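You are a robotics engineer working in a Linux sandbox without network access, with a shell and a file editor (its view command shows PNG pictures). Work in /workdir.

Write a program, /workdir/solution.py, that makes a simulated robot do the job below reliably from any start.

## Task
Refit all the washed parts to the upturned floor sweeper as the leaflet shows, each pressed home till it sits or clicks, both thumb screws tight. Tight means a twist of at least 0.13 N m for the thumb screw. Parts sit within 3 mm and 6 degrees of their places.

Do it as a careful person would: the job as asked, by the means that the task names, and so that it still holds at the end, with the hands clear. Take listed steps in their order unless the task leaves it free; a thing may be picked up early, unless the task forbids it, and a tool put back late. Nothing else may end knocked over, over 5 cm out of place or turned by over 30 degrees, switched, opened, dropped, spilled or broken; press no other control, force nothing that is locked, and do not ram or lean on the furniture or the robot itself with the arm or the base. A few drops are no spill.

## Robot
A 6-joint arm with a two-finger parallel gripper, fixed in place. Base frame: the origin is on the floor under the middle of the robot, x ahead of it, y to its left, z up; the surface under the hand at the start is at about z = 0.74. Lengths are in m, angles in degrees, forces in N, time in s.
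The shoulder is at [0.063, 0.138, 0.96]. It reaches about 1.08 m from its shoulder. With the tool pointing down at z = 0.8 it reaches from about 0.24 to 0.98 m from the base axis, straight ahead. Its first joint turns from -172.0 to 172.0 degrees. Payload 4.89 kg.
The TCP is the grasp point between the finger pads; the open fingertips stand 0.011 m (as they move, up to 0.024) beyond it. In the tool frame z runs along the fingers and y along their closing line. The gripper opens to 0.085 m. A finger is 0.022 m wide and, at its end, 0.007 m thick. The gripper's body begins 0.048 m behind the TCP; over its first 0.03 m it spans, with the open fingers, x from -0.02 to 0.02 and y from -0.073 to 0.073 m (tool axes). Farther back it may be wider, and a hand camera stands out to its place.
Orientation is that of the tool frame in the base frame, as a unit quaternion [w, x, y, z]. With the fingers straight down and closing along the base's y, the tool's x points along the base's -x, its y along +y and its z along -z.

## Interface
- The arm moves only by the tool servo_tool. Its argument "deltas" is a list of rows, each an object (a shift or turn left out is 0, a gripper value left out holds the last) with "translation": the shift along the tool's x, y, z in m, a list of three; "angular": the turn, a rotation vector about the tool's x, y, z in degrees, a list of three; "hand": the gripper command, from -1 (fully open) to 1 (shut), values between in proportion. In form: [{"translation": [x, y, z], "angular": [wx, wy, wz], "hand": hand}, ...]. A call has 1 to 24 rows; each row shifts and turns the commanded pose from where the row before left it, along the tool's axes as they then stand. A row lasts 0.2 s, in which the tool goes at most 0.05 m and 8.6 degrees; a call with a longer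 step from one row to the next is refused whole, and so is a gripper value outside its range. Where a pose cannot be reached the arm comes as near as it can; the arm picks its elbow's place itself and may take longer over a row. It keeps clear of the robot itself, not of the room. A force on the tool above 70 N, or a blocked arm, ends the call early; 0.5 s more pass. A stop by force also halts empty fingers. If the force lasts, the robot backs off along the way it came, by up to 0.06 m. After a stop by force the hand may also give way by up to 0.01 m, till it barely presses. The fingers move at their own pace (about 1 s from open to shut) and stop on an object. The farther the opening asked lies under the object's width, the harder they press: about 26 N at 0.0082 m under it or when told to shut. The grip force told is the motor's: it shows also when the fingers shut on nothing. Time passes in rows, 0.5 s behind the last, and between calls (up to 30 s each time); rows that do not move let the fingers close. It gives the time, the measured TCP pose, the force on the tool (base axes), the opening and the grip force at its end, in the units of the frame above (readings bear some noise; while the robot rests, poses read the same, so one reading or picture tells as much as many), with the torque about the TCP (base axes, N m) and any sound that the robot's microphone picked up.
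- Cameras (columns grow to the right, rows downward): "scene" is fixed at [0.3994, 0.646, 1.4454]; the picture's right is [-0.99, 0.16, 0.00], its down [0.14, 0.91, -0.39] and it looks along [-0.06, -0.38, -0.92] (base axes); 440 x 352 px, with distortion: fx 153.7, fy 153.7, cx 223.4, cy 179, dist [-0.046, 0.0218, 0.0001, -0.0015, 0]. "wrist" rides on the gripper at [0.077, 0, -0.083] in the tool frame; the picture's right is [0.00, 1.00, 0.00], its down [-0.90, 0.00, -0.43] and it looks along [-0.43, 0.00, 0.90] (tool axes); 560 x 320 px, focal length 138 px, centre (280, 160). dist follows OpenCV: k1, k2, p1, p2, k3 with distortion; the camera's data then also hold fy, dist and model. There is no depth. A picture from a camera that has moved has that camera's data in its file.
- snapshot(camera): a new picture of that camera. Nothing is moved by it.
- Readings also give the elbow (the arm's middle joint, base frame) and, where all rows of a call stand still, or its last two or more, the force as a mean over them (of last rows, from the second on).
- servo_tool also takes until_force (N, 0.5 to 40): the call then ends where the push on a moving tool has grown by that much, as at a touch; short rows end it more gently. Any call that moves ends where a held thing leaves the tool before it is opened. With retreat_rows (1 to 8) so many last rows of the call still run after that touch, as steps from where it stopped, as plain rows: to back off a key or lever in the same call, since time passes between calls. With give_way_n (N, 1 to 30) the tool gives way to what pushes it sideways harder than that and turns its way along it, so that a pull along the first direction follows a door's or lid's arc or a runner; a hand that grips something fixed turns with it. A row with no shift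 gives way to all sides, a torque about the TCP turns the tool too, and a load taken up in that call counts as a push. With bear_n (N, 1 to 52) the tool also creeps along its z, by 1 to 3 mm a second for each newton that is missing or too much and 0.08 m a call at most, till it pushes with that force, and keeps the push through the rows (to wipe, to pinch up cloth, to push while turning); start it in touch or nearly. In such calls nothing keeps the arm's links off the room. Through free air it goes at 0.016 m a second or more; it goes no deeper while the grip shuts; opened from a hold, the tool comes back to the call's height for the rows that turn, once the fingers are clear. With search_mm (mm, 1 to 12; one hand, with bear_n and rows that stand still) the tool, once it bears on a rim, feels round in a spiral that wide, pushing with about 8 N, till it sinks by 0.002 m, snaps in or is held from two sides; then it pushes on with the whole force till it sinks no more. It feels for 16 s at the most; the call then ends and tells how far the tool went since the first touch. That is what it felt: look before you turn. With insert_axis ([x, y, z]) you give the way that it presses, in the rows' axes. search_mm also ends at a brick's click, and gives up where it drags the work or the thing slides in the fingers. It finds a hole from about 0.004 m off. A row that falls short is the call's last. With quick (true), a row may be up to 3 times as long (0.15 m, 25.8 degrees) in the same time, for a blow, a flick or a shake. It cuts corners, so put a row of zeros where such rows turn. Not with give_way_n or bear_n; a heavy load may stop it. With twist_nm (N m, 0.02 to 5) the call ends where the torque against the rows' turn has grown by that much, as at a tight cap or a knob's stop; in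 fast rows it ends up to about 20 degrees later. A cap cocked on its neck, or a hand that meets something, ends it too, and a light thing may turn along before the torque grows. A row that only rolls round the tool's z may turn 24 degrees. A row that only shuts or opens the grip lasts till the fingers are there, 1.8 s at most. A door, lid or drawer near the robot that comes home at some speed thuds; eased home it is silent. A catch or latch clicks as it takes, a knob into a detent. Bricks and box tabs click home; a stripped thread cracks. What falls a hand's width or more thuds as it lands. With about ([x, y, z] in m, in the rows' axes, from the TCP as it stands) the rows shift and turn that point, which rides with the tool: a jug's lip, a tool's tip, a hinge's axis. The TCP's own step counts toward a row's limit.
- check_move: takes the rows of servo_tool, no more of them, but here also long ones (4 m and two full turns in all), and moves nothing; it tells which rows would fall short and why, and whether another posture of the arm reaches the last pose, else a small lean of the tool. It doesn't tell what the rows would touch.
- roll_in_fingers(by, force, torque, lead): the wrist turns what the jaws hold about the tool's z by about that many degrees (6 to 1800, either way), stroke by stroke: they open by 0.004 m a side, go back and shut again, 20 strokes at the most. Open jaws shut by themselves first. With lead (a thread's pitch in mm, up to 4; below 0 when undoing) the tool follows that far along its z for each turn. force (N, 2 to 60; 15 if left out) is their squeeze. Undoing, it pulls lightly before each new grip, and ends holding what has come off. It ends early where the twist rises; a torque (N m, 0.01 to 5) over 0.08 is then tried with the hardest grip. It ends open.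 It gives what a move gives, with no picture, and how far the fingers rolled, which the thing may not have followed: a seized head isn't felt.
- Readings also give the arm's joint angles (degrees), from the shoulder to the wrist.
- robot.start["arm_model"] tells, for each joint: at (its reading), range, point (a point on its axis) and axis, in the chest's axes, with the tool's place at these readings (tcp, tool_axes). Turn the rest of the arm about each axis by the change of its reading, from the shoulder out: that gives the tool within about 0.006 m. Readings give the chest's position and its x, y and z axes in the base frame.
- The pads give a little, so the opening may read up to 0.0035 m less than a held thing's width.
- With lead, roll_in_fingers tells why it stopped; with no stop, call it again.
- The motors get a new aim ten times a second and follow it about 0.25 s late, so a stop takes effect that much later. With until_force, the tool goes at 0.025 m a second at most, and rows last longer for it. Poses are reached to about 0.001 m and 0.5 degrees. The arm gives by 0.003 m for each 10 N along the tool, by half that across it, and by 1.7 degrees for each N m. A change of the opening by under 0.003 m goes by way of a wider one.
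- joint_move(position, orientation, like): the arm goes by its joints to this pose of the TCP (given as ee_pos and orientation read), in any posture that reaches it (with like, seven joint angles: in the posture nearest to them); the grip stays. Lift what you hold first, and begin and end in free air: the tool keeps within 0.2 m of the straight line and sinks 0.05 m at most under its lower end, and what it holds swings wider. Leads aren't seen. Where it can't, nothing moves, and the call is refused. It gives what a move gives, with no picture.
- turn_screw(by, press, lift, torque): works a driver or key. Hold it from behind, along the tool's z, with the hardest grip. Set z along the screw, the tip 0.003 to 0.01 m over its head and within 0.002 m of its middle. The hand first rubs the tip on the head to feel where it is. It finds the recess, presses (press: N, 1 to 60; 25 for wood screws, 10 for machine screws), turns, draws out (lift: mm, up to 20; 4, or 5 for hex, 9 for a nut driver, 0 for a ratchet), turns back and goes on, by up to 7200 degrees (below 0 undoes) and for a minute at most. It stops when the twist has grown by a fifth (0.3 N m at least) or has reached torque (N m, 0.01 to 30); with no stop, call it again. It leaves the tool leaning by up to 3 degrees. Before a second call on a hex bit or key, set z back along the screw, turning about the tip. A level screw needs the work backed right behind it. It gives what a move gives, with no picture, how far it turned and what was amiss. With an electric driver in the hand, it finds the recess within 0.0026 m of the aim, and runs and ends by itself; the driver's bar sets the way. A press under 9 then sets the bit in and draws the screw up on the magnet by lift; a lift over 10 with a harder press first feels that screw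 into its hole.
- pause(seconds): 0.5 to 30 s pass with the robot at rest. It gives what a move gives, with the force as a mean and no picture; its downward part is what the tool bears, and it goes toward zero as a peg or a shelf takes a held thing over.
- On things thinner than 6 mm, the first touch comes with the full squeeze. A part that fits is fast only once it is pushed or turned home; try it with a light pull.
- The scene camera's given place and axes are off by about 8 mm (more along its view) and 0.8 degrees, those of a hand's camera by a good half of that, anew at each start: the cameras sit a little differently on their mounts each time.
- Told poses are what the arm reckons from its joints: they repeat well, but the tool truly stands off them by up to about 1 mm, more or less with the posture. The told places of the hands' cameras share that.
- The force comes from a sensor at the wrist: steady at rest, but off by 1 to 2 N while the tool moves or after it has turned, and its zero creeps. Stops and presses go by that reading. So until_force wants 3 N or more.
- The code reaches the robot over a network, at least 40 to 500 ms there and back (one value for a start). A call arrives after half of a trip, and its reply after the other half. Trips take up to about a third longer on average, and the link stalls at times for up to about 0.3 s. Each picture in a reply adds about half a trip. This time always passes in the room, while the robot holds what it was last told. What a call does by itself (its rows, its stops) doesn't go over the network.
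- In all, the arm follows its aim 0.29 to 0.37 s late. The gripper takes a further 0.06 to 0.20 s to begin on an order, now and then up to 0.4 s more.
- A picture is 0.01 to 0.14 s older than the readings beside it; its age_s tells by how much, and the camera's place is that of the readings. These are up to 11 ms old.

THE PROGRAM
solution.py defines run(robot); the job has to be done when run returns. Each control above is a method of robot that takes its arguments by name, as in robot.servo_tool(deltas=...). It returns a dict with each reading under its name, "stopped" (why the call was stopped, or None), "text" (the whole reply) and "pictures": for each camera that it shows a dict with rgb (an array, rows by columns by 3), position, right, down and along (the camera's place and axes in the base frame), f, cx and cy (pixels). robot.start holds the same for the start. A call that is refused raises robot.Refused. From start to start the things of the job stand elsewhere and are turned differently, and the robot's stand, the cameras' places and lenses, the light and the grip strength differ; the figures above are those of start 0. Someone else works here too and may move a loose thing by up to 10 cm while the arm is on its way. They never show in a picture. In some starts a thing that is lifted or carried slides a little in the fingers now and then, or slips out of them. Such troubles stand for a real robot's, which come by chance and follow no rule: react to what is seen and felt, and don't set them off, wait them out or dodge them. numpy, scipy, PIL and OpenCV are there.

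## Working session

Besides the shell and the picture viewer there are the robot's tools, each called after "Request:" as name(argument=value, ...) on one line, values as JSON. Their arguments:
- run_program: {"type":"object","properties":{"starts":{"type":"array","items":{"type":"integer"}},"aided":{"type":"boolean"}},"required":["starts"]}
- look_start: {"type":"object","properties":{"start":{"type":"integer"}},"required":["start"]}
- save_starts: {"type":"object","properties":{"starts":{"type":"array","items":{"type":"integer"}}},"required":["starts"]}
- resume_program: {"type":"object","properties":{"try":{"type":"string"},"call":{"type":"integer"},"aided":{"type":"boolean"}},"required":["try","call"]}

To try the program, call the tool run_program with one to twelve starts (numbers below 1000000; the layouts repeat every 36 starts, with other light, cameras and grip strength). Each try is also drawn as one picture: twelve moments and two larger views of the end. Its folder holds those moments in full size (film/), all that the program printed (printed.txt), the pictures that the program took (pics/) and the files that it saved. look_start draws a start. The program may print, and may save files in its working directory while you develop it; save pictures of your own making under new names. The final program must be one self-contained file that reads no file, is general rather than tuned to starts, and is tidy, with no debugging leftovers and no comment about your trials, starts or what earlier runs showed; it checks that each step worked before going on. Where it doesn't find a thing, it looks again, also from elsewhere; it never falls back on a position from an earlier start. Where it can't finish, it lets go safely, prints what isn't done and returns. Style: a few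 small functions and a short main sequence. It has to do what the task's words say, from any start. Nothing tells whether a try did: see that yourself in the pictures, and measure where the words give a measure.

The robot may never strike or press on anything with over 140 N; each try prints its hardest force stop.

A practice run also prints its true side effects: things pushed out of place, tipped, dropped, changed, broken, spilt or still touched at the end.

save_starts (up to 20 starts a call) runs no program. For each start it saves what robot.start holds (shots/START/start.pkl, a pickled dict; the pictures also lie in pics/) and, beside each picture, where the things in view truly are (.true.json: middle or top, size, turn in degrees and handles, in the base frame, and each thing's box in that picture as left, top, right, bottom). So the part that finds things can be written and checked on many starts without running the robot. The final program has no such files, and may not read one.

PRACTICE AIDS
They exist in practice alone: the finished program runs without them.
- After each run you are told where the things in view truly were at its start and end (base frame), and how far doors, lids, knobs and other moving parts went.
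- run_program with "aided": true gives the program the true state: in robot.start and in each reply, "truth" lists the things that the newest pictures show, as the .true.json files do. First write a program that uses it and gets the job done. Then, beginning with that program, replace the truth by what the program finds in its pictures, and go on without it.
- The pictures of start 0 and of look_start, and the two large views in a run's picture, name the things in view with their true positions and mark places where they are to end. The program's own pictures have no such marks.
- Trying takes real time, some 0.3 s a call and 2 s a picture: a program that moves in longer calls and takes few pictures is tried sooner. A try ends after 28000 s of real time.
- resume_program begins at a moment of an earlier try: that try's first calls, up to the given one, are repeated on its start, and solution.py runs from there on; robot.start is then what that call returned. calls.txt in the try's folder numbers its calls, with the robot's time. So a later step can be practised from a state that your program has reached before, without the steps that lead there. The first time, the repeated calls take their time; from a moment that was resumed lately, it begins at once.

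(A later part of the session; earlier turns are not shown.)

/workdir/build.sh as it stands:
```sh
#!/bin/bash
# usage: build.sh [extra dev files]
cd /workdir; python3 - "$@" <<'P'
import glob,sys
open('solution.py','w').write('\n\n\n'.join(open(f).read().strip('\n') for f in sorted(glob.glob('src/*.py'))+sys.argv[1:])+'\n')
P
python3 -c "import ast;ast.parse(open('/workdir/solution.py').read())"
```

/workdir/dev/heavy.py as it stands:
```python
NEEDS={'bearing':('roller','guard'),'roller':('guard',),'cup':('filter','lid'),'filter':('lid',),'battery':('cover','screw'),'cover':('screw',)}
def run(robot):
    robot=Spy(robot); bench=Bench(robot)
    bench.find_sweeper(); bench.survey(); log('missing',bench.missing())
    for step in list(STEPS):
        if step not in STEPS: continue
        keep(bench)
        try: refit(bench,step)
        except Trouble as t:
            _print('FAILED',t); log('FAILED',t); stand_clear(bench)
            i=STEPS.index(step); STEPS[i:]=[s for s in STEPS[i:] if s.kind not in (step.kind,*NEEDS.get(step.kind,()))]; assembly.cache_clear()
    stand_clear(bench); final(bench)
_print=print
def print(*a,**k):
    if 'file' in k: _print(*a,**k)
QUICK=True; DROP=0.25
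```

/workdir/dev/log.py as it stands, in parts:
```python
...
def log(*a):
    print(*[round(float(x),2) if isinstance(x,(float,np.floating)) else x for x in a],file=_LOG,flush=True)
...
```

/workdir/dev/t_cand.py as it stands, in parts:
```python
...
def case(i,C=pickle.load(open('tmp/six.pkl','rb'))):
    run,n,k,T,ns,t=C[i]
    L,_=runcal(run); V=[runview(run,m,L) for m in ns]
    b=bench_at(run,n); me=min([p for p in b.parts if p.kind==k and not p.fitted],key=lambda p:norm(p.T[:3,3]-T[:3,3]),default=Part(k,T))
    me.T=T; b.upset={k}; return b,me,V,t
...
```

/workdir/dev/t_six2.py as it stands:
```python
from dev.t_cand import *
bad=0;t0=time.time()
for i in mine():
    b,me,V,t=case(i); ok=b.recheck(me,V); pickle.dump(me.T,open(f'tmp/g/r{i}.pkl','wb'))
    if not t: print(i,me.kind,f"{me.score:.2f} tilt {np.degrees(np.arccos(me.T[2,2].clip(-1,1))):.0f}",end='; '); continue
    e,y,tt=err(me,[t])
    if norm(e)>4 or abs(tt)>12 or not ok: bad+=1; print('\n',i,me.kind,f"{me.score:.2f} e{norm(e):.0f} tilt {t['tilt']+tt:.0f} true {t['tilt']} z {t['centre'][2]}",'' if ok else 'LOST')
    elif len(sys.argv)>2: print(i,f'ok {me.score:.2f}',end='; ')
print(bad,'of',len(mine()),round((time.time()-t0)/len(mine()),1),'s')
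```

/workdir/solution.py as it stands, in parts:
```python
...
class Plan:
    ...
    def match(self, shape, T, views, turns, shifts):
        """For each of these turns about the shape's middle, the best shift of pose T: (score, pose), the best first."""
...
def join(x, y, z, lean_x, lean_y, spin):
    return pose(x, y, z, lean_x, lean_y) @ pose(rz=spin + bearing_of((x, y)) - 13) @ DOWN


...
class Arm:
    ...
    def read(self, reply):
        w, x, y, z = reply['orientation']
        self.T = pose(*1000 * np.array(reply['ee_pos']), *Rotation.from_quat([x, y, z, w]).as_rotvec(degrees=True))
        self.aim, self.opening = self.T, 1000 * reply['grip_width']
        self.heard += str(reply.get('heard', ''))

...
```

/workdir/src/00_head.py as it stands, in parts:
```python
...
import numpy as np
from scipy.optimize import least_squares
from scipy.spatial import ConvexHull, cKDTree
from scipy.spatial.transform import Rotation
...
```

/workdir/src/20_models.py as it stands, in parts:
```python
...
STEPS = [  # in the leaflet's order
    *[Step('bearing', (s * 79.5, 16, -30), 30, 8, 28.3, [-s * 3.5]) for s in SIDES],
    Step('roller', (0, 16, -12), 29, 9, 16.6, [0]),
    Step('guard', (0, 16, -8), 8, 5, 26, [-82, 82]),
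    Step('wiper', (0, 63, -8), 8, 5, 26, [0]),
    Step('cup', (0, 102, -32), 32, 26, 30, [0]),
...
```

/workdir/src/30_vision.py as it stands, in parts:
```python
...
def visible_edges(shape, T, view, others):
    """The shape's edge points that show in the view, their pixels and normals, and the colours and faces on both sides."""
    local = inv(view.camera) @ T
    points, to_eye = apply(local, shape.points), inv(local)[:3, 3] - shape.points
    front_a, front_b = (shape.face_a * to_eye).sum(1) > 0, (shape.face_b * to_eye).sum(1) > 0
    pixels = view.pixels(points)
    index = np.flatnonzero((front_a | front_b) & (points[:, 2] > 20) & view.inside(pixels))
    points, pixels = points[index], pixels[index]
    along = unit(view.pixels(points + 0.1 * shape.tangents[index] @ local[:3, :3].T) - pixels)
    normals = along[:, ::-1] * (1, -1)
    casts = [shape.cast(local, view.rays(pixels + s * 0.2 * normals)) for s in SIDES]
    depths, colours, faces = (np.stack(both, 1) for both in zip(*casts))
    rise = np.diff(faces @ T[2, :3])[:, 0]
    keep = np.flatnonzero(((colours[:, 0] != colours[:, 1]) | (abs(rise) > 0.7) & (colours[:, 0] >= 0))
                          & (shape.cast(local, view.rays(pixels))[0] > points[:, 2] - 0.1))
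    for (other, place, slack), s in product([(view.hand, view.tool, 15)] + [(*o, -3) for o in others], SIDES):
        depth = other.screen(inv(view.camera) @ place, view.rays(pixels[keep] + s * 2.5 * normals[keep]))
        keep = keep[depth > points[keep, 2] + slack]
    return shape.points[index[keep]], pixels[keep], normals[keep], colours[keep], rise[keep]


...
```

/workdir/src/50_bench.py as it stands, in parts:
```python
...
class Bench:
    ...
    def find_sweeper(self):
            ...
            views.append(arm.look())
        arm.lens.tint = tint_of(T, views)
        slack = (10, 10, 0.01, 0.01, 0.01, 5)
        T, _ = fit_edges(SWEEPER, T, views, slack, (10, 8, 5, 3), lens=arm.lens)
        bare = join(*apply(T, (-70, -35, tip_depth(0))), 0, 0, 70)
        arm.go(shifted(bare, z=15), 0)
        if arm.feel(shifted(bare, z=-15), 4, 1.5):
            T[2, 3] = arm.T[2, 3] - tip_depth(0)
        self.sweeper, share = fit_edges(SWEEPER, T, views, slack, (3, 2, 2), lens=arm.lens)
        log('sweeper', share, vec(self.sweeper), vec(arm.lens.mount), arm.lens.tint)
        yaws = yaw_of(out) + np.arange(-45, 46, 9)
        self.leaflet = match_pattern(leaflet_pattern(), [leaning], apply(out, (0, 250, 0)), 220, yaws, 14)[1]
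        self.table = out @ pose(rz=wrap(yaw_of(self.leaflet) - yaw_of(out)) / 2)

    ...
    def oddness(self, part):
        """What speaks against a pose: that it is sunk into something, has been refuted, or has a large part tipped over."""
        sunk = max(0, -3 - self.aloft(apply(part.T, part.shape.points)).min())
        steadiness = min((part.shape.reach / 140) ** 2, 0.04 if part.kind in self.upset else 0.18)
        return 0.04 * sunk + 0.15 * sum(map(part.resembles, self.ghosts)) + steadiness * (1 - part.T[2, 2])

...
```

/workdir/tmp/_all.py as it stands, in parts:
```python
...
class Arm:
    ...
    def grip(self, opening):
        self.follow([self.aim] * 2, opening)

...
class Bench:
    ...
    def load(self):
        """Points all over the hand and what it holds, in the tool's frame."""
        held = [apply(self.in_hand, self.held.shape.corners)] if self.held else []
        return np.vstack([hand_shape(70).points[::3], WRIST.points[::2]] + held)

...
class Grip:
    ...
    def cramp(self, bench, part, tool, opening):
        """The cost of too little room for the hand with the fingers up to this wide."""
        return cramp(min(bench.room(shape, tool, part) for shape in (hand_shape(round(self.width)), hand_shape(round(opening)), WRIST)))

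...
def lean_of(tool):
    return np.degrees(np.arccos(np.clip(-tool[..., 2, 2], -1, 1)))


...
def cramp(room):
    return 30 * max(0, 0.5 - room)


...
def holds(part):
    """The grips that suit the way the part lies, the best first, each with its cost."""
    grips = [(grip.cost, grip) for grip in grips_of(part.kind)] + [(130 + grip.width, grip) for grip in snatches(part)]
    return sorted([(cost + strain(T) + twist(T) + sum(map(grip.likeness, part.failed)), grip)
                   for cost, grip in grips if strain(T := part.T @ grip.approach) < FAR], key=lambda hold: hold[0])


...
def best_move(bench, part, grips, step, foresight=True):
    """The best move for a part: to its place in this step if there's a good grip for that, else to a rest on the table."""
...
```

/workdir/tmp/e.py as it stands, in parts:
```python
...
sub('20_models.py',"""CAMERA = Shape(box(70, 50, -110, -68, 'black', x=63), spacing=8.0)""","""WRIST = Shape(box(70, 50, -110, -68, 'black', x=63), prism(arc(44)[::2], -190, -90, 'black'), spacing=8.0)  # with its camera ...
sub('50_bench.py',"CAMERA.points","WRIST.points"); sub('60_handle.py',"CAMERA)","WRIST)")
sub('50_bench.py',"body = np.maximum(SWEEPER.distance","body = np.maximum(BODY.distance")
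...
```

```bash
cd /workdir && grep -v "\[\] LOW [a-z]* \(1\.\|0\.9\).* FALSE$" tmp/survey.txt | cut -c1-170; wc -l tmp/survey.txt
```

```text
015_start1 20 [] LOW tray 1.13 brush 1.18 brush 1.24 FALSE tray 0.63 wiper 0.52 wiper 0.52
015_start12 20 [] LOW tray 1.07 brush 1.30 caster 1.48 FALSE wiper 0.83 wiper 0.79 wiper 0.69
015_start18 20 [] LOW brush 0.96 tray 1.00 roller 1.05 FALSE wiper 0.66 wiper 0.46 wiper 0.42
015_start5 31 [] LOW bearing 0.89 screw 0.96 tray 0.98 FALSE wiper 0.57 wiper 0.53 tray 0.52
016_start1 21 [] LOW tray 1.14 brush 1.21 roller 1.31 FALSE wiper 0.78 tray 0.62 wiper 0.49
016_start31 28 [] LOW roller 0.95 brush 1.04 tray 1.06 FALSE wiper 0.76 wiper 0.76 wiper 0.76
017_start1 28 [] LOW tray 1.14 brush 1.25 brush 1.30 FALSE wiper 0.63 tray 0.60 wiper 0.53
017_start23 26 [] LOW roller 1.00 tray 1.09 brush 1.44 FALSE wiper 0.79 wiper 0.61 tray 0.38
017_start28 23 [] LOW tray 1.07 roller 1.15 caster 1.18 FALSE wiper 0.73 wiper 0.59 wiper 0.55
017_start7 23 [] LOW roller 1.01 tray 1.03 brush 1.42 FALSE wiper 0.81 wiper 0.81 wiper 0.75
019_start11 40 ['caster'] LOW roller 1.02 tray 1.03 wheel 1.42 FALSE wiper 0.66 wiper 0.58 wiper 0.54
 caster [-489. -48. 17.] rank 16 [ 4. 11. -17.] [([-0.0, 7.0], 0.0, 49)] [127, 117, 111, 111, 107, 106]
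019_start17 27 [] LOW roller 1.06 wheel 1.15 tray 1.18 FALSE wiper 0.61 cup 0.56 wiper 0.47
019_start21 25 [] LOW tray 1.05 roller 1.17 filter 1.42 FALSE cup 0.57 cup 0.57 cup 0.42
019_start29 22 [] LOW tray 1.00 roller 1.37 filter 1.47 FALSE wiper 0.65 wiper 0.42 wiper 0.41
019_start35 27 [] LOW tray 1.04 roller 1.18 brush 1.35 FALSE wiper 0.55 wiper 0.49 wiper 0.49
019_start8 29 [] LOW screw 1.18 tray 1.22 roller 1.34 FALSE wiper 0.81 wiper 0.75 wiper 0.69
015_start11 25 [] LOW caster 0.86 tray 1.01 roller 1.19 FALSE wiper 0.54 wiper 0.53 wiper 0.52
015_start16 26 [] LOW tray 0.99 roller 1.20 caster 1.28 FALSE wiper 0.75 wiper 0.50 wiper 0.45
015_start3 31 [] LOW roller 1.00 tray 1.11 brush 1.49 FALSE tray 0.72 wiper 0.47 tray 0.46
015_start8 24 [] LOW tray 1.19 brush 1.32 screw 1.33 FALSE wiper 0.82 wiper 0.80 wiper 0.79
016_start22 21 [] LOW tray 1.01 roller 1.03 brush 1.12 FALSE wiper 0.82 tray 0.58 wiper 0.48
016_start5 28 [] LOW screw 0.95 tray 0.99 wheel 1.09 FALSE wiper 0.60 wiper 0.52 wiper 0.52
017_start19 23 [] LOW roller 1.04 bearing 1.11 brush 1.12 FALSE wiper 0.66 wiper 0.34 wiper 0.33
017_start24 36 ['brush'] LOW wheel 0.99 bearing 0.99 cup 1.08 FALSE wiper 0.84 wiper 0.78 wiper 0.72
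 brush [-479. 136. 11.] rank 0 [ -3. 5. -11.] [([-2.0, 7.0], 0.43, 138)] [138]
017_start5 29 [] LOW tray 0.98 screw 0.99 bearing 1.09 FALSE wiper 0.63 wiper 0.59 caster 0.45
017_start8 22 [] LOW tray 1.13 screw 1.25 brush 1.41 FALSE wiper 0.84 wiper 0.83 wiper 0.80
019_start14 21 [] LOW roller 1.00 brush 1.06 tray 1.13 FALSE wiper 0.53 wiper 0.50 wiper 0.50
019_start2 21 [] LOW brush 1.01 roller 1.16 tray 1.22 FALSE wiper 0.71 wiper 0.55 wiper 0.49
019_start25 24 [] LOW brush 0.99 screw 1.09 tray 1.12 FALSE wiper 0.79 wiper 0.54 wiper 0.47
019_start3 27 [] LOW roller 1.08 tray 1.20 bearing 1.32 FALSE wiper 0.69 tray 0.66 tray 0.38
019_start4 32 [] LOW bearing 0.89 roller 1.01 brush 1.01 FALSE wiper 0.64 wiper 0.62 tray 0.47
019_start9 25 [] LOW roller 1.08 tray 1.16 brush 1.52 FALSE wiper 0.72 wiper 0.60 wiper 0.36
34 tmp/survey.txt
```

```bash
cd /workdir && ./py - <<'P'
from dev.sub import *
sub('50_bench.py','''        """What speaks against a pose: that it is sunk into something, has been refuted, or has a large part tipped over."""''','''        """What speaks against a find: it is sunk into something, refuted, large yet tipped over, or a mere white bar."""''')
sub('50_bench.py',"+ steadiness * (1 - part.T[2, 2])","+ steadiness * (1 - part.T[2, 2]) + 0.3 * (part.kind == 'wiper')")
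P
(./two dev/t_close.py '019_*' > tmp/close.txt; ./two dev/t_six2.py > tmp/six.txt) 
```

```text
Still running in the background as job /tmp/bash_jobs.1000/6a97b7a44943 (pid 12079).
```

```bash
cd /workdir && cat tmp/close.txt | cut -c1-200
```

```text
start11 mean 0.9 score 1.56 | screw 1.40 [ 1 -1 1] y0 t3 #295 | screw 1.40 [ 0 -1 1] y0 t3 #309 
start17 mean 1.5 score 1.49 
start21 mean 2.2 score 1.81 | roller 1.12 [1 3 0] y1 t0 #94 | battery 2.03 [ 2 1 -1] y0 t0 #171 | wheel 1.77 [ 3 -1 0] y0 t0 #370 
start29 mean 1.0 score 1.66 
start35 mean 1.5 score 1.62 | brush 1.21 [3 0 0] y0 t0 #386 
_start8 mean 0.9 score 1.62 
s each 0.8
start14 mean 1.2 score 1.47 
_start2 mean 0.8 score 1.59 
start25 mean 0.9 score 1.50 
_start3 mean 1.5 score 1.81 
_start4 mean 1.4 score 1.43 
_start9 mean 1.0 score 1.73 
s each 0.8
```

```bash
cd /workdir && cat > final.sh <<'E'
#!/bin/bash
# build the finished solution.py, without the dev lines
cd /workdir; python3 - "${1:-solution.py}" <<'P'
import glob,re,sys,ast,collections
text='\n\n\n'.join(open(f).read().strip('\n') for f in sorted(glob.glob('src/*.py')))+'\n'
text=''.join(l for l in text.splitlines(True) if not re.match(r'\s*log\(',l) and not l.rstrip().endswith('# log'))
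open(sys.argv[1],'w').write(text); tree=ast.parse(text)
words=collections.Counter(re.findall(r'[A-Za-z_]\w*',text))
for node in ast.walk(tree):
    names=[node.name] if isinstance(node,(ast.FunctionDef,ast.ClassDef,ast.alias)) else [node.id] if isinstance(node,ast.Name) and isinstance(node.ctx,ast.Store) else [node.attr] if isinstance(node,ast.Attribute) and isinstance(node.ctx,ast.Store) else []
    for n in names:
        if words[n]<2 and n not in('run','numpy'): print('unused',n)
    if isinstance(node,ast.FunctionDef):
        loads={n.id for n in ast.walk(node) if isinstance(n,ast.Name) and isinstance(n.ctx,ast.Load)}
        for n in {n.id for n in ast.walk(node) if isinstance(n,ast.Name) and isinstance(n.ctx,ast.Store)}|{a.arg for a in node.args.args}:
            if n not in loads and n!='_': print('unused in',node.name,n)
print(len(text.splitlines()),'lines, longest',max(map(len,text.splitlines())))
P
E
chmod +x final.sh; ./final.sh tmp/final.py
```

```text
unused in visible_edges depths
unused least_squares
unused in find_sweeper share
1462 lines, longest 146
```

```bash
cd /workdir && ./py - <<'P'
from dev.sub import *
sub('00_head.py','from scipy.optimize import least_squares\n','')
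sub('30_vision.py','depths, colours, faces = (np.stack','_, colours, faces = (np.stack')
sub('50_bench.py','self.sweeper, share = fit_edges','self.sweeper, _ = fit_edges')
sub('50_bench.py',"log('sweeper', share, ","log('sweeper', ")
P
sleep 560; cat tmp/s0.txt tmp/s1.txt | tail -3
```

```text
(no output)
```

```bash
cd /workdir && cat tmp/six.txt; cat dev/t_plan.py | head -20; ./py - <<'P'
from dev.t_cand import *
import dev.lib as lib
for i,c in enumerate(C):
    if c[5] and (c[0].endswith('91') and c[2]=='guard' or c[0].endswith('88') and c[1]==403 or i in(5,42,122,148,160,172,213,214,118)):
        b,me,V,t=case(i); me.T=pickle.load(open(f'tmp/g/r{i}.pkl','rb')); t0=time.time()
        m=best_move(b,me,holds(me),[s for s in STEPS if s.kind==me.kind][0])
        print(i,me.kind,t['tilt'],t['centre'][2],round(m.cost),m.grip and (m.grip.rank,round(m.grip.width),round(m.grip.cramp(b,me,me.T@m.grip.approach,m.grip.gape)),round(lean_of(me.T@m.grip.approach))),round(time.time()-t0),'s',flush=True)
P
```

```text
12 cup 1.78 tilt 0; 14 cup 1.72 tilt 0; 16 cup 1.42 tilt 90; 22 lid 1.97 tilt 0; 40 cup 1.44 tilt 179; 108 caster 1.17 tilt 87; 110 caster 1.58 tilt 90; 114 lid 1.97 tilt 0; 126 cup 1.50 tilt 90; 132 lid 2.11 tilt 0; 136 lid 2.00 tilt 0; 142 caster 0.54 tilt 84; 156 lid 2.17 tilt 0; 166 lid 2.16 tilt 0; 
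 170 screw 1.59 e31 tilt 0 true 91 z 0.752 
182 lid 2.07 tilt 0; 194 bearing 1.66 tilt 90; 212 caster 1.20 tilt 0; 224 lid 1.88 tilt 0; 1 of 120 21.6 s
11 cup 1.61 tilt 0; 13 cup 1.21 tilt 16; 15 cup 1.66 tilt 0; 39 cup 1.16 tilt 180; 41 cup 1.43 tilt 179; 85 cup 1.13 tilt 0; 101 cup 1.51 tilt 0; 109 caster 1.29 tilt 90; 111 caster 1.49 tilt 90; 137 cup 1.52 tilt 0; 155 cup 1.70 tilt 0; 169 cup 1.47 tilt 0; 173 cup 1.60 tilt 0; 179 caster 1.56 tilt 90; 199 battery 1.56 tilt 0; 203 lid 1.14 tilt 28; 209 cup 1.45 tilt 0; 227 cup 1.72 tilt 0; 229 lid 2.20 tilt 0; 235 caster 0.85 tilt 15; 0 of 119 21.6 s
from dev.lib import *
def layout(s):
    ts={}
    for f in glob.glob(f'/workdir/shots/{s}/pics/*.true.json'):
        d=json.load(open(f)); d=d if isinstance(d,list) else d.get('things',d)
        for t in d: ts[(t['name'],tuple(t['centre']))]=t
    return list(ts.values())
def fake(s):
    ts=layout(s); b=Bench.__new__(Bench); b.parts=[]; b.held=None
    st=pickle.load(open(f'/workdir/shots/{s}/start.pkl','rb'))
    for t in ts:
        c=np.array(t['centre'])*1000
        if 'body' in t['name']: b.sweeper=pose(c[0],c[1],802,rz=t['yaw'])
        k,T=true_pose(t)
        if k and T is None:
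            if k=='roller': T=pose(*c,rz=t['yaw'])
            else: T=SHAPES[k].settled(pose(*c,rz=t['yaw'])@pose(rx=t['tilt'])@pose(z=-16),740)
        if k: b.parts.append(Part(k,T))
    out=pose(*b.sweeper[:2,3],740,rz=bearing_of(b.sweeper[:3,3])-90)
    v=View(st['pictures']['scene'],Lens())
5 screw 49 0.814 190 (0, 24, 0, 19) 4 s
42 screw 30 0.82 151 (0, 24, 0, 27) 14 s
67 bearing 86 0.75 394 (4, 28, 44, 25) 3 s
99 guard 29 0.765 391 (1000000.0, 15, 0, 0) 2 s
118 cover 14 0.808 155 (0, 45, 0, 14) 2 s
122 wiper 138 0.803 541 (1000000.0, 15, 0, 25) 47 s
148 brush 138 0.795 361 (0, 24, 0, 28) 49 s
160 wiper 75 0.799 412 (1000000.0, 30, 0, 25) 34 s
172 wiper 49 0.799 363 (1000000.0, 35, 0, 0) 4 s
213 wiper 36 0.797 493 (1000000.0, 60, 0, 0) 42 s
214 filter 90 0.786 391 (2, 42, 171, 49) 10 s
```

```bash
cd /workdir && bash build.sh dev/log.py dev/heavy.py && rm -rf tmp/src_028 && cp -r src tmp/src_028; df -h /workdir | tail -1
```

```text
/dev/vda        252G   11G   71G  13% /
```

Request:
run_program(starts=[92,93,94,95,96,97,98,99,100,101], aided=true)

```text
start 92: the program ran to its end; ended at 2718 s after 798 calls; force stops 0; side effects: none; picture: runs/028_start92/film.png
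truly, at the start (base frame, m): floor sweeper body middle [0.368, 0.475, 0.776], turned -41.0 degrees; roller bearing middle [0.346, 0.961, 0.754], turned -171.0 degrees; roller bearing middle [0.215, 0.839, 0.754], turned 173.0 degrees; brush roller middle [0.13, 0.976, 0.757], turned 74.0 degrees; battery pack middle [0.298, 0.717, 0.758], turned -43.0 degrees; battery cover middle [0.154, 0.678, 0.747], turned -48.0 degrees; pleated filter middle [0.587, 0.345, 0.757], turned -101.0 degrees; pleated filter middle [0.048, 0.796, 0.757], turned -49.0 degrees; wheel unit middle [0.8, 0.248, 0.769], turned 46.0 degrees; corner brush middle [0.156, 0.806, 0.751], turned -44.0 degrees; thumb screw middle [-0.02, 0.776, 0.756], turned 16.0 degrees; wheel unit middle [0.582, 0.08, 0.769], turned 160.0 degrees; corner brush middle [0.676, 0.409, 0.751], turned 78.0 degrees; thumb screw middle [0.089, 0.507, 0.756], turned -64.0 degrees; roller guard middle [0.478, 0.186, 0.753], turned -48.0 degrees; wiper strip middle [0.533, 0.266, 0.753], turned -37.0 degrees
truly, at the end (base frame, m): floor sweeper body middle [0.368, 0.475, 0.776], turned -41.0 degrees; brush roller middle [0.378, 0.487, 0.79], turned -41.0 degrees; battery cover middle [0.326, 0.428, 0.809], turned 139.0 degrees; wheel unit middle [0.467, 0.409, 0.804], turned 139.0 degrees; corner brush middle [0.358, 0.347, 0.813], turned -161.0 degrees; thumb screw middle [0.375, 0.386, 0.813], turned 107.0 degrees; wheel unit middle [0.289, 0.565, 0.804], turned 139.0 degrees; corner brush middle [0.241, 0.449, 0.813], turned 78.0 degrees; thumb screw middle [0.279, 0.471, 0.813], turned 77.0 degrees; roller guard middle [0.378, 0.487, 0.807], turned -42.0 degrees; wiper strip middle [0.409, 0.522, 0.807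], turned -41.0 degrees; front caster middle [0.288, 0.384, 0.811], turned 139.0 degrees; dust cup middle [0.435, 0.552, 0.792], turned -41.0 degrees; dust cup lid middle [0.435, 0.552, 0.818], turned -41.0 degrees; leaflet middle [0.558, 0.738, 0.873], turned -52.0 degrees; roller holder middle [0.08, 0.618, 0.753], turned -45.0 degrees

start 93: the program ran to its end; ended at 3978 s after 1244 calls; force stops 0; side effects: none; picture: runs/028_start93/film.png
truly, at the start (base frame, m): floor sweeper body middle [0.558, 0.414, 0.776], turned -52.0 degrees; roller bearing middle [0.447, 0.678, 0.754], turned -143.0 degrees; roller bearing middle [0.491, 0.629, 0.754], turned 48.0 degrees; brush roller middle [0.275, 0.556, 0.762], turned -50.0 degrees; battery pack middle [0.486, 0.815, 0.758], turned -35.0 degrees; battery cover middle [0.369, 0.602, 0.747], turned -36.0 degrees; pleated filter middle [0.863, 0.32, 0.757], turned 73.0 degrees; pleated filter middle [0.248, 0.762, 0.757], turned -99.0 degrees; wheel unit middle [0.796, 0.297, 0.769], turned -133.0 degrees; corner brush middle [0.336, 0.9, 0.751], turned -149.0 degrees; thumb screw middle [0.503, 0.689, 0.756], turned -156.0 degrees; wheel unit middle [0.922, 0.42, 0.769], turned 169.0 degrees; corner brush middle [0.939, 0.247, 0.751], turned 64.0 degrees; thumb screw middle [0.346, 0.731, 0.756], turned 62.0 degrees; roller guard middle [0.676, 0.111, 0.753], turned 133.0 degrees; wiper strip middle [0.709, 0.169, 0.753], turned -44.0 degrees
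truly, at the end (base frame, m): floor sweeper body middle [0.557, 0.413, 0.776], turned -52.0 degrees; brush roller middle [0.57, 0.423, 0.79], turned 128.0 degrees; battery cover middle [0.508, 0.374, 0.809], turned -52.0 degrees; wheel unit middle [0.497, 0.516, 0.804], turned -52.0 degrees; corner brush middle [0.428, 0.411, 0.813], turned 69.0 degrees; thumb screw middle [0.548, 0.325, 0.813], turned 170.0 degrees; wheel unit middle [0.643, 0.331, 0.804], turned 128.0 degrees; corner brush middle [0.525, 0.289, 0.813], turned -172.0 degrees; thumb screw middle [0.469, 0.425, 0.813], turned 42.0 degrees; roller guard middle [0.57, 0.423, 0.808], turned 128.0 degrees; wiper strip middle [0.607, 0.452, 0.807], turned -52.0 degrees; front caster middle [0.462, 0.338, 0.811], turned 128.0 degrees; dust cup middle [0.637, 0.477, 0.792], turned -52.0 degrees; dust cup lid middle [0.637, 0.477, 0.818], turned 128.0 degrees; leaflet middle [0.751, 0.678, 0.873], turned -42.0 degrees; roller holder middle [0.261, 0.545, 0.753], turned -50.0 degrees

start 94: the program ran to its end; ended at 2106 s after 722 calls; force stops 0; side effects: none; picture: runs/028_start94/film.png
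truly, at the start (base frame, m): floor sweeper body middle [0.397, 0.457, 0.776], turned -46.0 degrees; roller bearing middle [0.331, 0.673, 0.754], turned 5.0 degrees; roller bearing middle [0.224, 0.764, 0.754], turned 153.0 degrees; brush roller middle [0.149, 0.594, 0.762], turned -63.0 degrees; battery pack middle [0.322, 0.791, 0.758], turned -175.0 degrees; battery cover middle [0.292, 0.974, 0.747], turned -17.0 degrees; pleated filter middle [0.853, 0.161, 0.757], turned 41.0 degrees; pleated filter middle [0.259, 0.657, 0.757], turned 76.0 degrees; wheel unit middle [0.755, 0.405, 0.769], turned 72.0 degrees; corner brush middle [0.041, 0.811, 0.751], turned -120.0 degrees; thumb screw middle [-0.021, 0.646, 0.756], turned -98.0 degrees; wheel unit middle [0.576, 0.303, 0.769], turned 25.0 degrees; corner brush middle [0.705, 0.336, 0.751], turned -122.0 degrees; thumb screw middle [0.165, 0.752, 0.756], turned 17.0 degrees; roller guard middle [0.524, 0.159, 0.753], turned -38.0 degrees; wiper strip middle [0.562, 0.237, 0.753], turned -47.0 degrees
truly, at the end (base frame, m): floor sweeper body middle [0.399, 0.456, 0.776], turned -47.0 degrees; brush roller middle [0.412, 0.467, 0.79], turned 133.0 degrees; battery cover middle [0.354, 0.414, 0.809], turned -47.0 degrees; wheel unit middle [0.491, 0.38, 0.804], turned 133.0 degrees; corner brush middle [0.385, 0.32, 0.813], turned 73.0 degrees; thumb screw middle [0.31, 0.46, 0.813], turned -65.0 degrees; wheel unit middle [0.33, 0.553, 0.804], turned 133.0 degrees; corner brush middle [0.262, 0.452, 0.813], turned -166.0 degrees; thumb screw middle [0.397, 0.367, 0.813], turned -165.0 degrees; roller guard middle [0.411, 0.467, 0.807], turned -47.0 degrees; wiper strip middle [0.445, 0.499, 0.807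], turned -47.0 degrees; front caster middle [0.31, 0.373, 0.811], turned -47.0 degrees; dust cup middle [0.474, 0.525, 0.792], turned 133.0 degrees; dust cup lid middle [0.474, 0.525, 0.818], turned -47.0 degrees; leaflet middle [0.576, 0.662, 0.873], turned -45.0 degrees; roller holder middle [0.132, 0.586, 0.753], turned -63.0 degrees

start 95: the program ran to its end; ended at 2431 s after 754 calls; force stops 0; side effects: none; picture: runs/028_start95/film.png
truly, at the start (base frame, m): floor sweeper body middle [0.476, 0.526, 0.776], turned -44.0 degrees; roller bearing middle [0.439, 0.754, 0.754], turned -1.0 degrees; roller bearing middle [0.187, 0.945, 0.754], turned 175.0 degrees; brush roller middle [0.199, 0.666, 0.762], turned -45.0 degrees; battery pack middle [0.29, 0.822, 0.758], turned 157.0 degrees; battery cover middle [0.292, 0.711, 0.747], turned -37.0 degrees; pleated filter middle [0.787, 0.472, 0.757], turned 23.0 degrees; pleated filter middle [0.091, 0.76, 0.757], turned 57.0 degrees; wheel unit middle [0.711, 0.259, 0.769], turned 134.0 degrees; corner brush middle [0.343, 0.98, 0.751], turned 99.0 degrees; thumb screw middle [0.12, 0.613, 0.756], turned 118.0 degrees; wheel unit middle [0.747, 0.371, 0.769], turned -169.0 degrees; corner brush middle [0.899, 0.377, 0.751], turned -18.0 degrees; thumb screw middle [0.206, 0.819, 0.756], turned -154.0 degrees; roller guard middle [0.613, 0.202, 0.753], turned -41.0 degrees; wiper strip middle [0.607, 0.315, 0.753], turned -56.0 degrees
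truly, at the end (base frame, m): floor sweeper body middle [0.475, 0.526, 0.776], turned -44.0 degrees; brush roller middle [0.486, 0.537, 0.79], turned 136.0 degrees; battery cover middle [0.432, 0.481, 0.809], turned 136.0 degrees; wheel unit middle [0.401, 0.619, 0.804], turned 136.0 degrees; corner brush middle [0.457, 0.386, 0.813], turned -44.0 degrees; thumb screw middle [0.386, 0.525, 0.813], turned -172.0 degrees; wheel unit middle [0.571, 0.455, 0.804], turned 136.0 degrees; corner brush middle [0.348, 0.506, 0.813], turned 77.0 degrees; thumb screw middle [0.478, 0.437, 0.813], turned 148.0 degrees; roller guard middle [0.486, 0.537, 0.807], turned -44.0 degrees; wiper strip middle [0.519, 0.571, 0.807], turned -44.0 degrees; front caster middle [0.391, 0.439, 0.811], turned -44.0 degrees; dust cup middle [0.546, 0.599, 0.792], turned -44.0 degrees; dust cup lid middle [0.546, 0.599, 0.817], turned -44.0 degrees; leaflet middle [0.602, 0.809, 0.873], turned -46.0 degrees; roller holder middle [0.186, 0.653, 0.753], turned -46.0 degrees

start 96: the program ran to its end; ended at 2624 s after 856 calls; force stops 0; side effects: none; picture: runs/028_start96/film.png
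truly, at the start (base frame, m): floor sweeper body middle [0.532, 0.472, 0.776], turned -43.0 degrees; roller bearing middle [0.384, 0.352, 0.754], turned -141.0 degrees; roller bearing middle [0.52, 0.909, 0.754], turned 28.0 degrees; brush roller middle [0.27, 0.595, 0.762], turned -45.0 degrees; battery pack middle [0.414, 0.7, 0.758], turned -21.0 degrees; battery cover middle [0.152, 0.766, 0.747], turned 53.0 degrees; pleated filter middle [0.86, 0.094, 0.757], turned 3.0 degrees; pleated filter middle [0.268, 0.7, 0.757], turned 53.0 degrees; wheel unit middle [0.835, 0.321, 0.769], turned -44.0 degrees; corner brush middle [0.289, 0.909, 0.751], turned 24.0 degrees; thumb screw middle [0.232, 0.864, 0.756], turned -61.0 degrees; wheel unit middle [0.725, 0.395, 0.769], turned -50.0 degrees; corner brush middle [0.987, 0.266, 0.751], turned 103.0 degrees; thumb screw middle [0.132, 0.596, 0.756], turned 151.0 degrees; roller guard middle [0.664, 0.122, 0.753], turned -43.0 degrees; wiper strip middle [0.917, 0.307, 0.753], turned -122.0 degrees
truly, at the end (base frame, m): floor sweeper body middle [0.532, 0.472, 0.776], turned -43.0 degrees; brush roller middle [0.544, 0.483, 0.79], turned 137.0 degrees; battery cover middle [0.49, 0.425, 0.809], turned -43.0 degrees; wheel unit middle [0.63, 0.404, 0.804], turned -43.0 degrees; corner brush middle [0.394, 0.445, 0.813], turned -41.0 degrees; thumb screw middle [0.537, 0.383, 0.813], turned 31.0 degrees; wheel unit middle [0.456, 0.563, 0.804], turned -43.0 degrees; corner brush middle [0.529, 0.335, 0.813], turned 78.0 degrees; thumb screw middle [0.443, 0.469, 0.813], turned -67.0 degrees; roller guard middle [0.542, 0.484, 0.807], turned -43.0 degrees; wiper strip middle [0.575, 0.518, 0.807], turned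 137.0 degrees; front caster middle [0.45, 0.383, 0.811], turned -43.0 degrees; dust cup middle [0.601, 0.547, 0.792], turned -42.0 degrees; dust cup lid middle [0.601, 0.547, 0.817], turned 138.0 degrees; leaflet middle [0.712, 0.683, 0.873], turned -47.0 degrees; roller holder middle [0.257, 0.582, 0.753], turned -45.0 degrees

start 97: the program ran to its end; ended at 2971 s after 871 calls; force stops 0; side effects: sweeper filter on the floor; picture: runs/028_start97/film.png
truly, at the start (base frame, m): floor sweeper body middle [0.537, 0.381, 0.776], turned -45.0 degrees; roller bearing middle [0.137, 0.632, 0.754], turned -52.0 degrees; roller bearing middle [0.359, 0.654, 0.754], turned 35.0 degrees; brush roller middle [0.192, 0.691, 0.757], turned 149.0 degrees; battery pack middle [0.43, 0.614, 0.758], turned 40.0 degrees; battery cover middle [0.361, 0.565, 0.747], turned -38.0 degrees; pleated filter middle [0.761, -0.059, 0.757], turned 50.0 degrees; pleated filter middle [0.413, 0.696, 0.757], turned 50.0 degrees; wheel unit middle [0.881, 0.25, 0.769], turned 41.0 degrees; corner brush middle [0.43, 0.825, 0.751], turned -51.0 degrees; thumb screw middle [0.214, 0.443, 0.756], turned 78.0 degrees; wheel unit middle [0.784, 0.316, 0.769], turned 56.0 degrees; corner brush middle [0.897, 0.4, 0.751], turned 26.0 degrees; thumb screw middle [0.243, 0.787, 0.756], turned 93.0 degrees; roller guard middle [0.66, 0.085, 0.753], turned -51.0 degrees; wiper strip middle [0.674, 0.169, 0.753], turned -48.0 degrees
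truly, at the end (base frame, m): floor sweeper body middle [0.536, 0.38, 0.776], turned -45.0 degrees; brush roller middle [0.548, 0.391, 0.79], turned -45.0 degrees; battery cover middle [0.492, 0.335, 0.809], turned -45.0 degrees; pleated filter middle [0.59, 0.471, 0.792], turned 135.0 degrees; wheel unit middle [0.631, 0.308, 0.804], turned 135.0 degrees; corner brush middle [0.397, 0.359, 0.813], turned -45.0 degrees; thumb screw middle [0.447, 0.381, 0.813], turned 60.0 degrees; wheel unit middle [0.464, 0.475, 0.804], turned 135.0 degrees; corner brush middle [0.516, 0.241, 0.813], turned -47.0 degrees; thumb screw middle [0.538, 0.291, 0.813], turned 104.0 degrees; roller guard middle [0.547, 0.391, 0.807], turned -45.0 degrees; wiper strip middle [0.581, 0.425, 0.807], turned -45.0 degrees; front caster middle [0.451, 0.294, 0.811], turned 134.0 degrees; dust cup middle [0.608, 0.452, 0.792], turned -45.0 degrees; dust cup lid middle [0.861, 0.129, 0.746], turned 159.0 degrees; leaflet middle [0.707, 0.657, 0.873], turned -42.0 degrees
FAILED no filter is to be seen

start 98: the program ran to its end; ended at 3617 s after 1080 calls; force stops 0; side effects: none; picture: runs/028_start98/film.png
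truly, at the start (base frame, m): floor sweeper body middle [0.473, 0.455, 0.776], turned -48.0 degrees; roller bearing middle [0.042, 0.635, 0.754], turned 108.0 degrees; roller bearing middle [0.065, 0.783, 0.754], turned -127.0 degrees; brush roller middle [0.204, 0.601, 0.762], turned -41.0 degrees; battery pack middle [0.228, 0.769, 0.758], turned -28.0 degrees; battery cover middle [0.275, 0.636, 0.747], turned -45.0 degrees; pleated filter middle [0.929, 0.366, 0.757], turned -84.0 degrees; pleated filter middle [0.083, 0.703, 0.757], turned -31.0 degrees; wheel unit middle [0.682, 0.061, 0.769], turned 108.0 degrees; corner brush middle [0.382, 0.799, 0.751], turned -163.0 degrees; thumb screw middle [0.41, 0.665, 0.756], turned 69.0 degrees; wheel unit middle [0.853, 0.412, 0.769], turned 127.0 degrees; corner brush middle [0.745, 0.34, 0.751], turned 173.0 degrees; thumb screw middle [0.348, 0.727, 0.756], turned -3.0 degrees; roller guard middle [0.567, 0.163, 0.753], turned -41.0 degrees; wiper strip middle [0.645, 0.213, 0.753], turned -42.0 degrees
truly, at the end (base frame, m): floor sweeper body middle [0.472, 0.466, 0.776], turned -47.0 degrees; brush roller middle [0.484, 0.478, 0.79], turned 133.0 degrees; battery cover middle [0.427, 0.425, 0.809], turned 133.0 degrees; wheel unit middle [0.402, 0.563, 0.804], turned 133.0 degrees; corner brush middle [0.459, 0.331, 0.813], turned 74.0 degrees; thumb screw middle [0.471, 0.377, 0.813], turned 123.0 degrees; wheel unit middle [0.564, 0.392, 0.804], turned 134.0 degrees; corner brush middle [0.335, 0.461, 0.813], turned -168.0 degrees; thumb screw middle [0.383, 0.47, 0.813], turned 103.0 degrees; roller guard middle [0.483, 0.478, 0.808], turned -46.0 degrees; wiper strip middle [0.517, 0.51, 0.807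], turned -47.0 degrees; front caster middle [0.384, 0.383, 0.811], turned 133.0 degrees; dust cup middle [0.546, 0.537, 0.792], turned -47.0 degrees; dust cup lid middle [0.546, 0.537, 0.817], turned -47.0 degrees; leaflet middle [0.668, 0.664, 0.873], turned -43.0 degrees; roller holder middle [0.192, 0.588, 0.753], turned -41.0 degrees

start 99: the program ran to its end; ended at 2525 s after 824 calls; force stops 0; side effects: none; picture: runs/028_start99/film.png
truly, at the start (base frame, m): floor sweeper body middle [0.431, 0.414, 0.776], turned -46.0 degrees; roller bearing middle [0.13, 0.463, 0.754], turned -127.0 degrees; roller bearing middle [0.37, 0.639, 0.754], turned 20.0 degrees; brush roller middle [0.175, 0.555, 0.762], turned -49.0 degrees; battery pack middle [0.108, 0.795, 0.758], turned -64.0 degrees; battery cover middle [0.212, 0.629, 0.747], turned -49.0 degrees; pleated filter middle [0.815, 0.451, 0.757], turned 154.0 degrees; pleated filter middle [0.091, 0.695, 0.757], turned -134.0 degrees; wheel unit middle [0.79, 0.075, 0.769], turned 29.0 degrees; corner brush middle [0.387, 0.822, 0.751], turned -176.0 degrees; thumb screw middle [0.034, 0.66, 0.756], turned 13.0 degrees; wheel unit middle [0.663, 0.363, 0.769], turned -64.0 degrees; corner brush middle [0.687, 0.0, 0.751], turned -175.0 degrees; thumb screw middle [0.293, 0.671, 0.756], turned 157.0 degrees; roller guard middle [0.53, 0.13, 0.753], turned -53.0 degrees; wiper strip middle [0.773, 0.312, 0.753], turned -80.0 degrees
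truly, at the end (base frame, m): floor sweeper body middle [0.43, 0.415, 0.776], turned -48.0 degrees; brush roller middle [0.442, 0.425, 0.79], turned 132.0 degrees; battery cover middle [0.383, 0.373, 0.809], turned 132.0 degrees; wheel unit middle [0.521, 0.338, 0.804], turned 132.0 degrees; corner brush middle [0.405, 0.289, 0.813], turned -166.0 degrees; thumb screw middle [0.341, 0.421, 0.813], turned -1.0 degrees; wheel unit middle [0.363, 0.514, 0.804], turned -48.0 degrees; corner brush middle [0.29, 0.402, 0.813], turned -48.0 degrees; thumb screw middle [0.426, 0.326, 0.813], turned 110.0 degrees; roller guard middle [0.442, 0.426, 0.807], turned -48.0 degrees; wiper strip middle [0.476, 0.457, 0.807], turned 132.0 degrees; front caster middle [0.34, 0.334, 0.811], turned 132.0 degrees; dust cup middle [0.579, 0.254, 0.762], turned -22.0 degrees; leaflet middle [0.626, 0.668, 0.873], turned -40.0 degrees; roller holder middle [0.162, 0.544, 0.753], turned -49.0 degrees
FAILED the filter could not be fitted

start 100: the program ran to its end; ended at 3784 s after 1133 calls; force stops 0; side effects: none; picture: runs/028_start100/film.png
truly, at the start (base frame, m): floor sweeper body middle [0.548, 0.412, 0.776], turned -43.0 degrees; roller bearing middle [0.505, 0.719, 0.754], turned 168.0 degrees; roller bearing middle [0.627, 0.822, 0.754], turned 15.0 degrees; brush roller middle [0.309, 0.563, 0.762], turned -45.0 degrees; battery pack middle [0.163, 0.724, 0.758], turned 40.0 degrees; battery cover middle [0.353, 0.619, 0.747], turned -44.0 degrees; pleated filter middle [0.871, 0.124, 0.757], turned -65.0 degrees; pleated filter middle [0.405, 0.783, 0.757], turned 17.0 degrees; wheel unit middle [0.97, 0.318, 0.769], turned 57.0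 degrees; corner brush middle [0.565, 0.776, 0.751], turned -175.0 degrees; thumb screw middle [0.29, 0.447, 0.756], turned 116.0 degrees; wheel unit middle [0.773, 0.333, 0.769], turned 46.0 degrees; corner brush middle [1.013, 0.141, 0.751], turned 113.0 degrees; thumb screw middle [0.536, 0.663, 0.756], turned -163.0 degrees; roller guard middle [0.673, 0.129, 0.753], turned -38.0 degrees; wiper strip middle [0.69, 0.212, 0.753], turned -46.0 degrees
truly, at the end (base frame, m): floor sweeper body middle [0.549, 0.412, 0.776], turned -43.0 degrees; brush roller middle [0.56, 0.422, 0.79], turned 137.0 degrees; battery pack middle [0.507, 0.367, 0.794], turned -43.0 degrees; battery cover middle [0.399, 0.498, 0.762], turned -118.0 degrees; pleated filter middle [0.42, 0.715, 0.811], turned -45.0 degrees; pleated filter middle [0.406, 0.749, 0.761], turned 153.0 degrees; wheel unit middle [0.646, 0.343, 0.804], turned -43.0 degrees; corner brush middle [0.413, 0.399, 0.813], turned -165.0 degrees; thumb screw middle [0.29, 0.447, 0.756], turned 116.0 degrees; wheel unit middle [0.474, 0.504, 0.804], turned 137.0 degrees; corner brush middle [0.535, 0.284, 0.813], turned -162.0 degrees; thumb screw middle [0.536, 0.663, 0.756], turned -163.0 degrees; roller guard middle [0.56, 0.424, 0.807], turned -43.0 degrees; wiper strip middle [0.773, 0.294, 0.745], turned -50.0 degrees; front caster middle [0.466, 0.324, 0.811], turned 137.0 degrees; dust cup middle [0.386, 0.732, 0.765], turned -27.0 degrees
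FAILED the wiper could not be fitted
FAILED no filter is to be seen
FAILED no cover is to be seen

start 101: the program ran to its end; ended at 1569 s after 585 calls; force stops 0; side effects: sweeper screw on the floor; sweeper caster on the floor; picture: runs/028_start101/film.png
truly, at the start (base frame, m): floor sweeper body middle [0.369, 0.482, 0.776], turned -46.0 degrees; roller bearing middle [0.255, 0.785, 0.754], turned 162.0 degrees; roller bearing middle [0.178, 0.775, 0.754], turned -63.0 degrees; brush roller middle [0.079, 0.889, 0.757], turned -31.0 degrees; battery pack middle [0.308, 0.713, 0.758], turned 94.0 degrees; battery cover middle [0.2, 0.672, 0.747], turned -46.0 degrees; pleated filter middle [0.646, 0.239, 0.757], turned -18.0 degrees; pleated filter middle [-0.018, 0.802, 0.757], turned -43.0 degrees; wheel unit middle [0.751, 0.54, 0.769], turned -115.0 degrees; corner brush middle [0.344, 0.973, 0.751], turned -169.0 degrees; thumb screw middle [-0.036, 0.716, 0.756], turned 159.0 degrees; wheel unit middle [0.653, 0.419, 0.769], turned 174.0 degrees; corner brush middle [0.79, 0.429, 0.751], turned -162.0 degrees; thumb screw middle [0.085, 0.529, 0.756], turned 43.0 degrees; roller guard middle [0.482, 0.177, 0.753], turned -38.0 degrees; wiper strip middle [0.723, 0.289, 0.753], turned -80.0 degrees
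truly, at the end (base frame, m): floor sweeper body middle [0.369, 0.483, 0.776], turned -47.0 degrees; brush roller middle [0.38, 0.494, 0.79], turned -47.0 degrees; battery cover middle [0.325, 0.44, 0.809], turned -47.0 degrees; wheel unit middle [0.461, 0.409, 0.804], turned 134.0 degrees; corner brush middle [0.356, 0.347, 0.813], turned 73.0 degrees; wheel unit middle [0.299, 0.58, 0.804], turned 134.0 degrees; corner brush middle [0.229, 0.467, 0.813], turned -47.0 degrees; thumb screw middle [0.28, 0.487, 0.813], turned 125.0 degrees; roller guard middle [0.38, 0.494, 0.807], turned 133.0 degrees; wiper strip middle [0.414, 0.526, 0.807], turned 133.0 degrees; dust cup middle [0.443, 0.553, 0.792], turned -47.0 degrees; dust cup lid middle [0.442, 0.553, 0.818], turned -46.0 degrees; leaflet middle [0.545, 0.754, 0.873], turned -50.0 degrees; roller holder middle [0.081, 0.618, 0.753], turned -45.0 degrees
FAILED no screw is to be seen
FAILED no caster is to be seen
```

```bash
cd /workdir; for r in runs/028_*; do echo -n "$(grep -c 'left the tool' $r/log.txt)/$(grep -c TROUBLE $r/log.txt) "; done; echo; cat runs/028_*/log.txt | grep TROUBLE | sed 's/[0-9]\+/N/' | cut -c1-70 | sort | uniq -c | sort -rn; ./ev 028_start99 filter 1,200 | grep -v "uf\|bear_n" | cut -c1-125 | head -44
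```

```text
8/17 4/5 9/9 14/25 6/9 11/12 10/11 13/15 15/17 7/13 
     96 TROUBLE it slipped out of the fingers
     23 TROUBLE something is in the way of the fingers
      7 TROUBLE the fingers missed it
      6 TROUBLE it stands -N mm proud
      1 TROUBLE it does not sit well in the fingers
recheck filter 1.68 [-0.56 0.04 -0. 0. -0. 0.04] TRUE [0.6 1. 17] yaw -0.6 tilt 0 foot -62
grip filter 0.02 True [-0. -0. 47 0. -0. 90] [-26 102 -28 -0. 0. 0.]
 #254 20 p [487 504 885] w 0.0 DROP: left the tool 
TROUBLE it slipped out of the fingers
recheck filter 1.01 [0.15 11 -1.6 117 0.35 -1.03] TRUE [-0.7 1.2 16] yaw -0.5 tilt 118 foot -35
recheck filter 0.95 [0.24 0.81 -0.53 -0.12 0.62 0.36] TRUE [-1.2 0.4 16] yaw -0.9 tilt 118 foot -35
grip filter 355 False [0. 33 12 -69 69 69] [537 174 761 90 0. 0.]
 #280 9 p [507 328 892] w 0.0 DROP: left the tool 
TROUBLE it slipped out of the fingers
recheck filter 0.0 [0. 0. 0. 0. -0. -0.] TRUE [60 -17 52] yaw 2.9 tilt 122 foot -32
recheck filter 1.59 [0.32 0.07 -0. -0. 0. 0.06] TRUE [0.5 -0.3 17] yaw -0.3 tilt 0 foot -62
grip filter 10 True [0. -0. 47 0. -0. 180] [-26 102 -28 0. 0. 180]
proud [-4.27] 
proud [-4.27] 
TROUBLE it stands -4 mm proud
recheck filter 1.34 [-1.66 -1.56 -5.27 -1.67 0.43 1.99] TRUE [0.2 0.9 18] yaw -0.5 tilt 0 foot -32
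recheck filter 1.39 [0.09 0.68 0.49 0.52 -0.06 -0.06] TRUE [0.1 0.4 18] yaw -0.4 tilt 0 foot -32
grip filter 144 False [0. 0. 47 -0. -0. -90] [537 163 740 0. 0. 135]
 #343 16 p [536 163 883] w 0.0 DROP: left the tool 
TROUBLE it slipped out of the fingers
recheck filter 1.38 [-35 -11 -0. 0. -0. 7.07] TRUE [1.3 -0. 17] yaw 0.3 tilt 0 foot -62
recheck filter 1.62 [0.43 0.23 -0.01 -0. 0. -0.12] TRUE [0.8 -0.2 17] yaw 0.4 tilt 0 foot -62
grip filter 0.03 True [0. 0. 47 -0. -0. -90] [-26 102 -28 0. -0. 180]
proud [-4.16] 
proud [-4.26] 
TROUBLE it stands -4 mm proud
recheck filter 1.37 [-0.76 -1.28 -5.82 -1.33 0.12 0.28] TRUE [0.4 0.5 19] yaw -0.7 tilt 0 foot -32
recheck filter 1.35 [0.13 0.44 0.97 0.47 -0.32 -0.36] TRUE [0.3 0.2 18] yaw -0.4 tilt 0 foot -32
grip filter 253 False [0. 0. 47 -0. -0. -90] [537 163 740 0. 0. 135]
recheck filter 1.62 [-0.75 0.51 -0.01 -0. 0. -0.12] TRUE [0.6 0.8 17] yaw 0.1 tilt 0 foot -62
grip filter 0.03 True [0. 0. 47 -0. -0. -90] [-26 102 -28 0. -0. 180]
proud [-4.25] 
proud [-4.25] 
TROUBLE it stands -4 mm proud
recheck filter 1.38 [-0.77 -1.53 -5.39 -1.62 0.39 -0.05] TRUE [0.2 1. 18] yaw -0.4 tilt 0 foot -32
recheck filter 1.34 [0.13 0.4 0.49 0.74 -0.39 0.32] TRUE [0.2 0.8 18] yaw -0.7 tilt 0 foot -32
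grip filter 356 False [0. 0. 47 -0. -0. -90] [537 163 740 0. 0. 135]
 #462 17 p [537 163 860] w 0.0 DROP: left the tool 
TROUBLE it slipped out of the fingers
recheck filter 1.21 [-3.47 1.21 -0. 0. -0. -3.01] TRUE [0.9 0.2 17] yaw -0.1 tilt 0 foot -62
recheck filter 1.62 [0.29 0.49 -0.01 -0. 0. 0.01] TRUE [0.6 -0.3 17] yaw -0.1 tilt 0 foot -62
grip filter 0.02 True [0. 0. 47 -0. -0. -90] [-26 102 -28 0. -0. 180]
proud [-4.05] 
proud [-4.15] 
```

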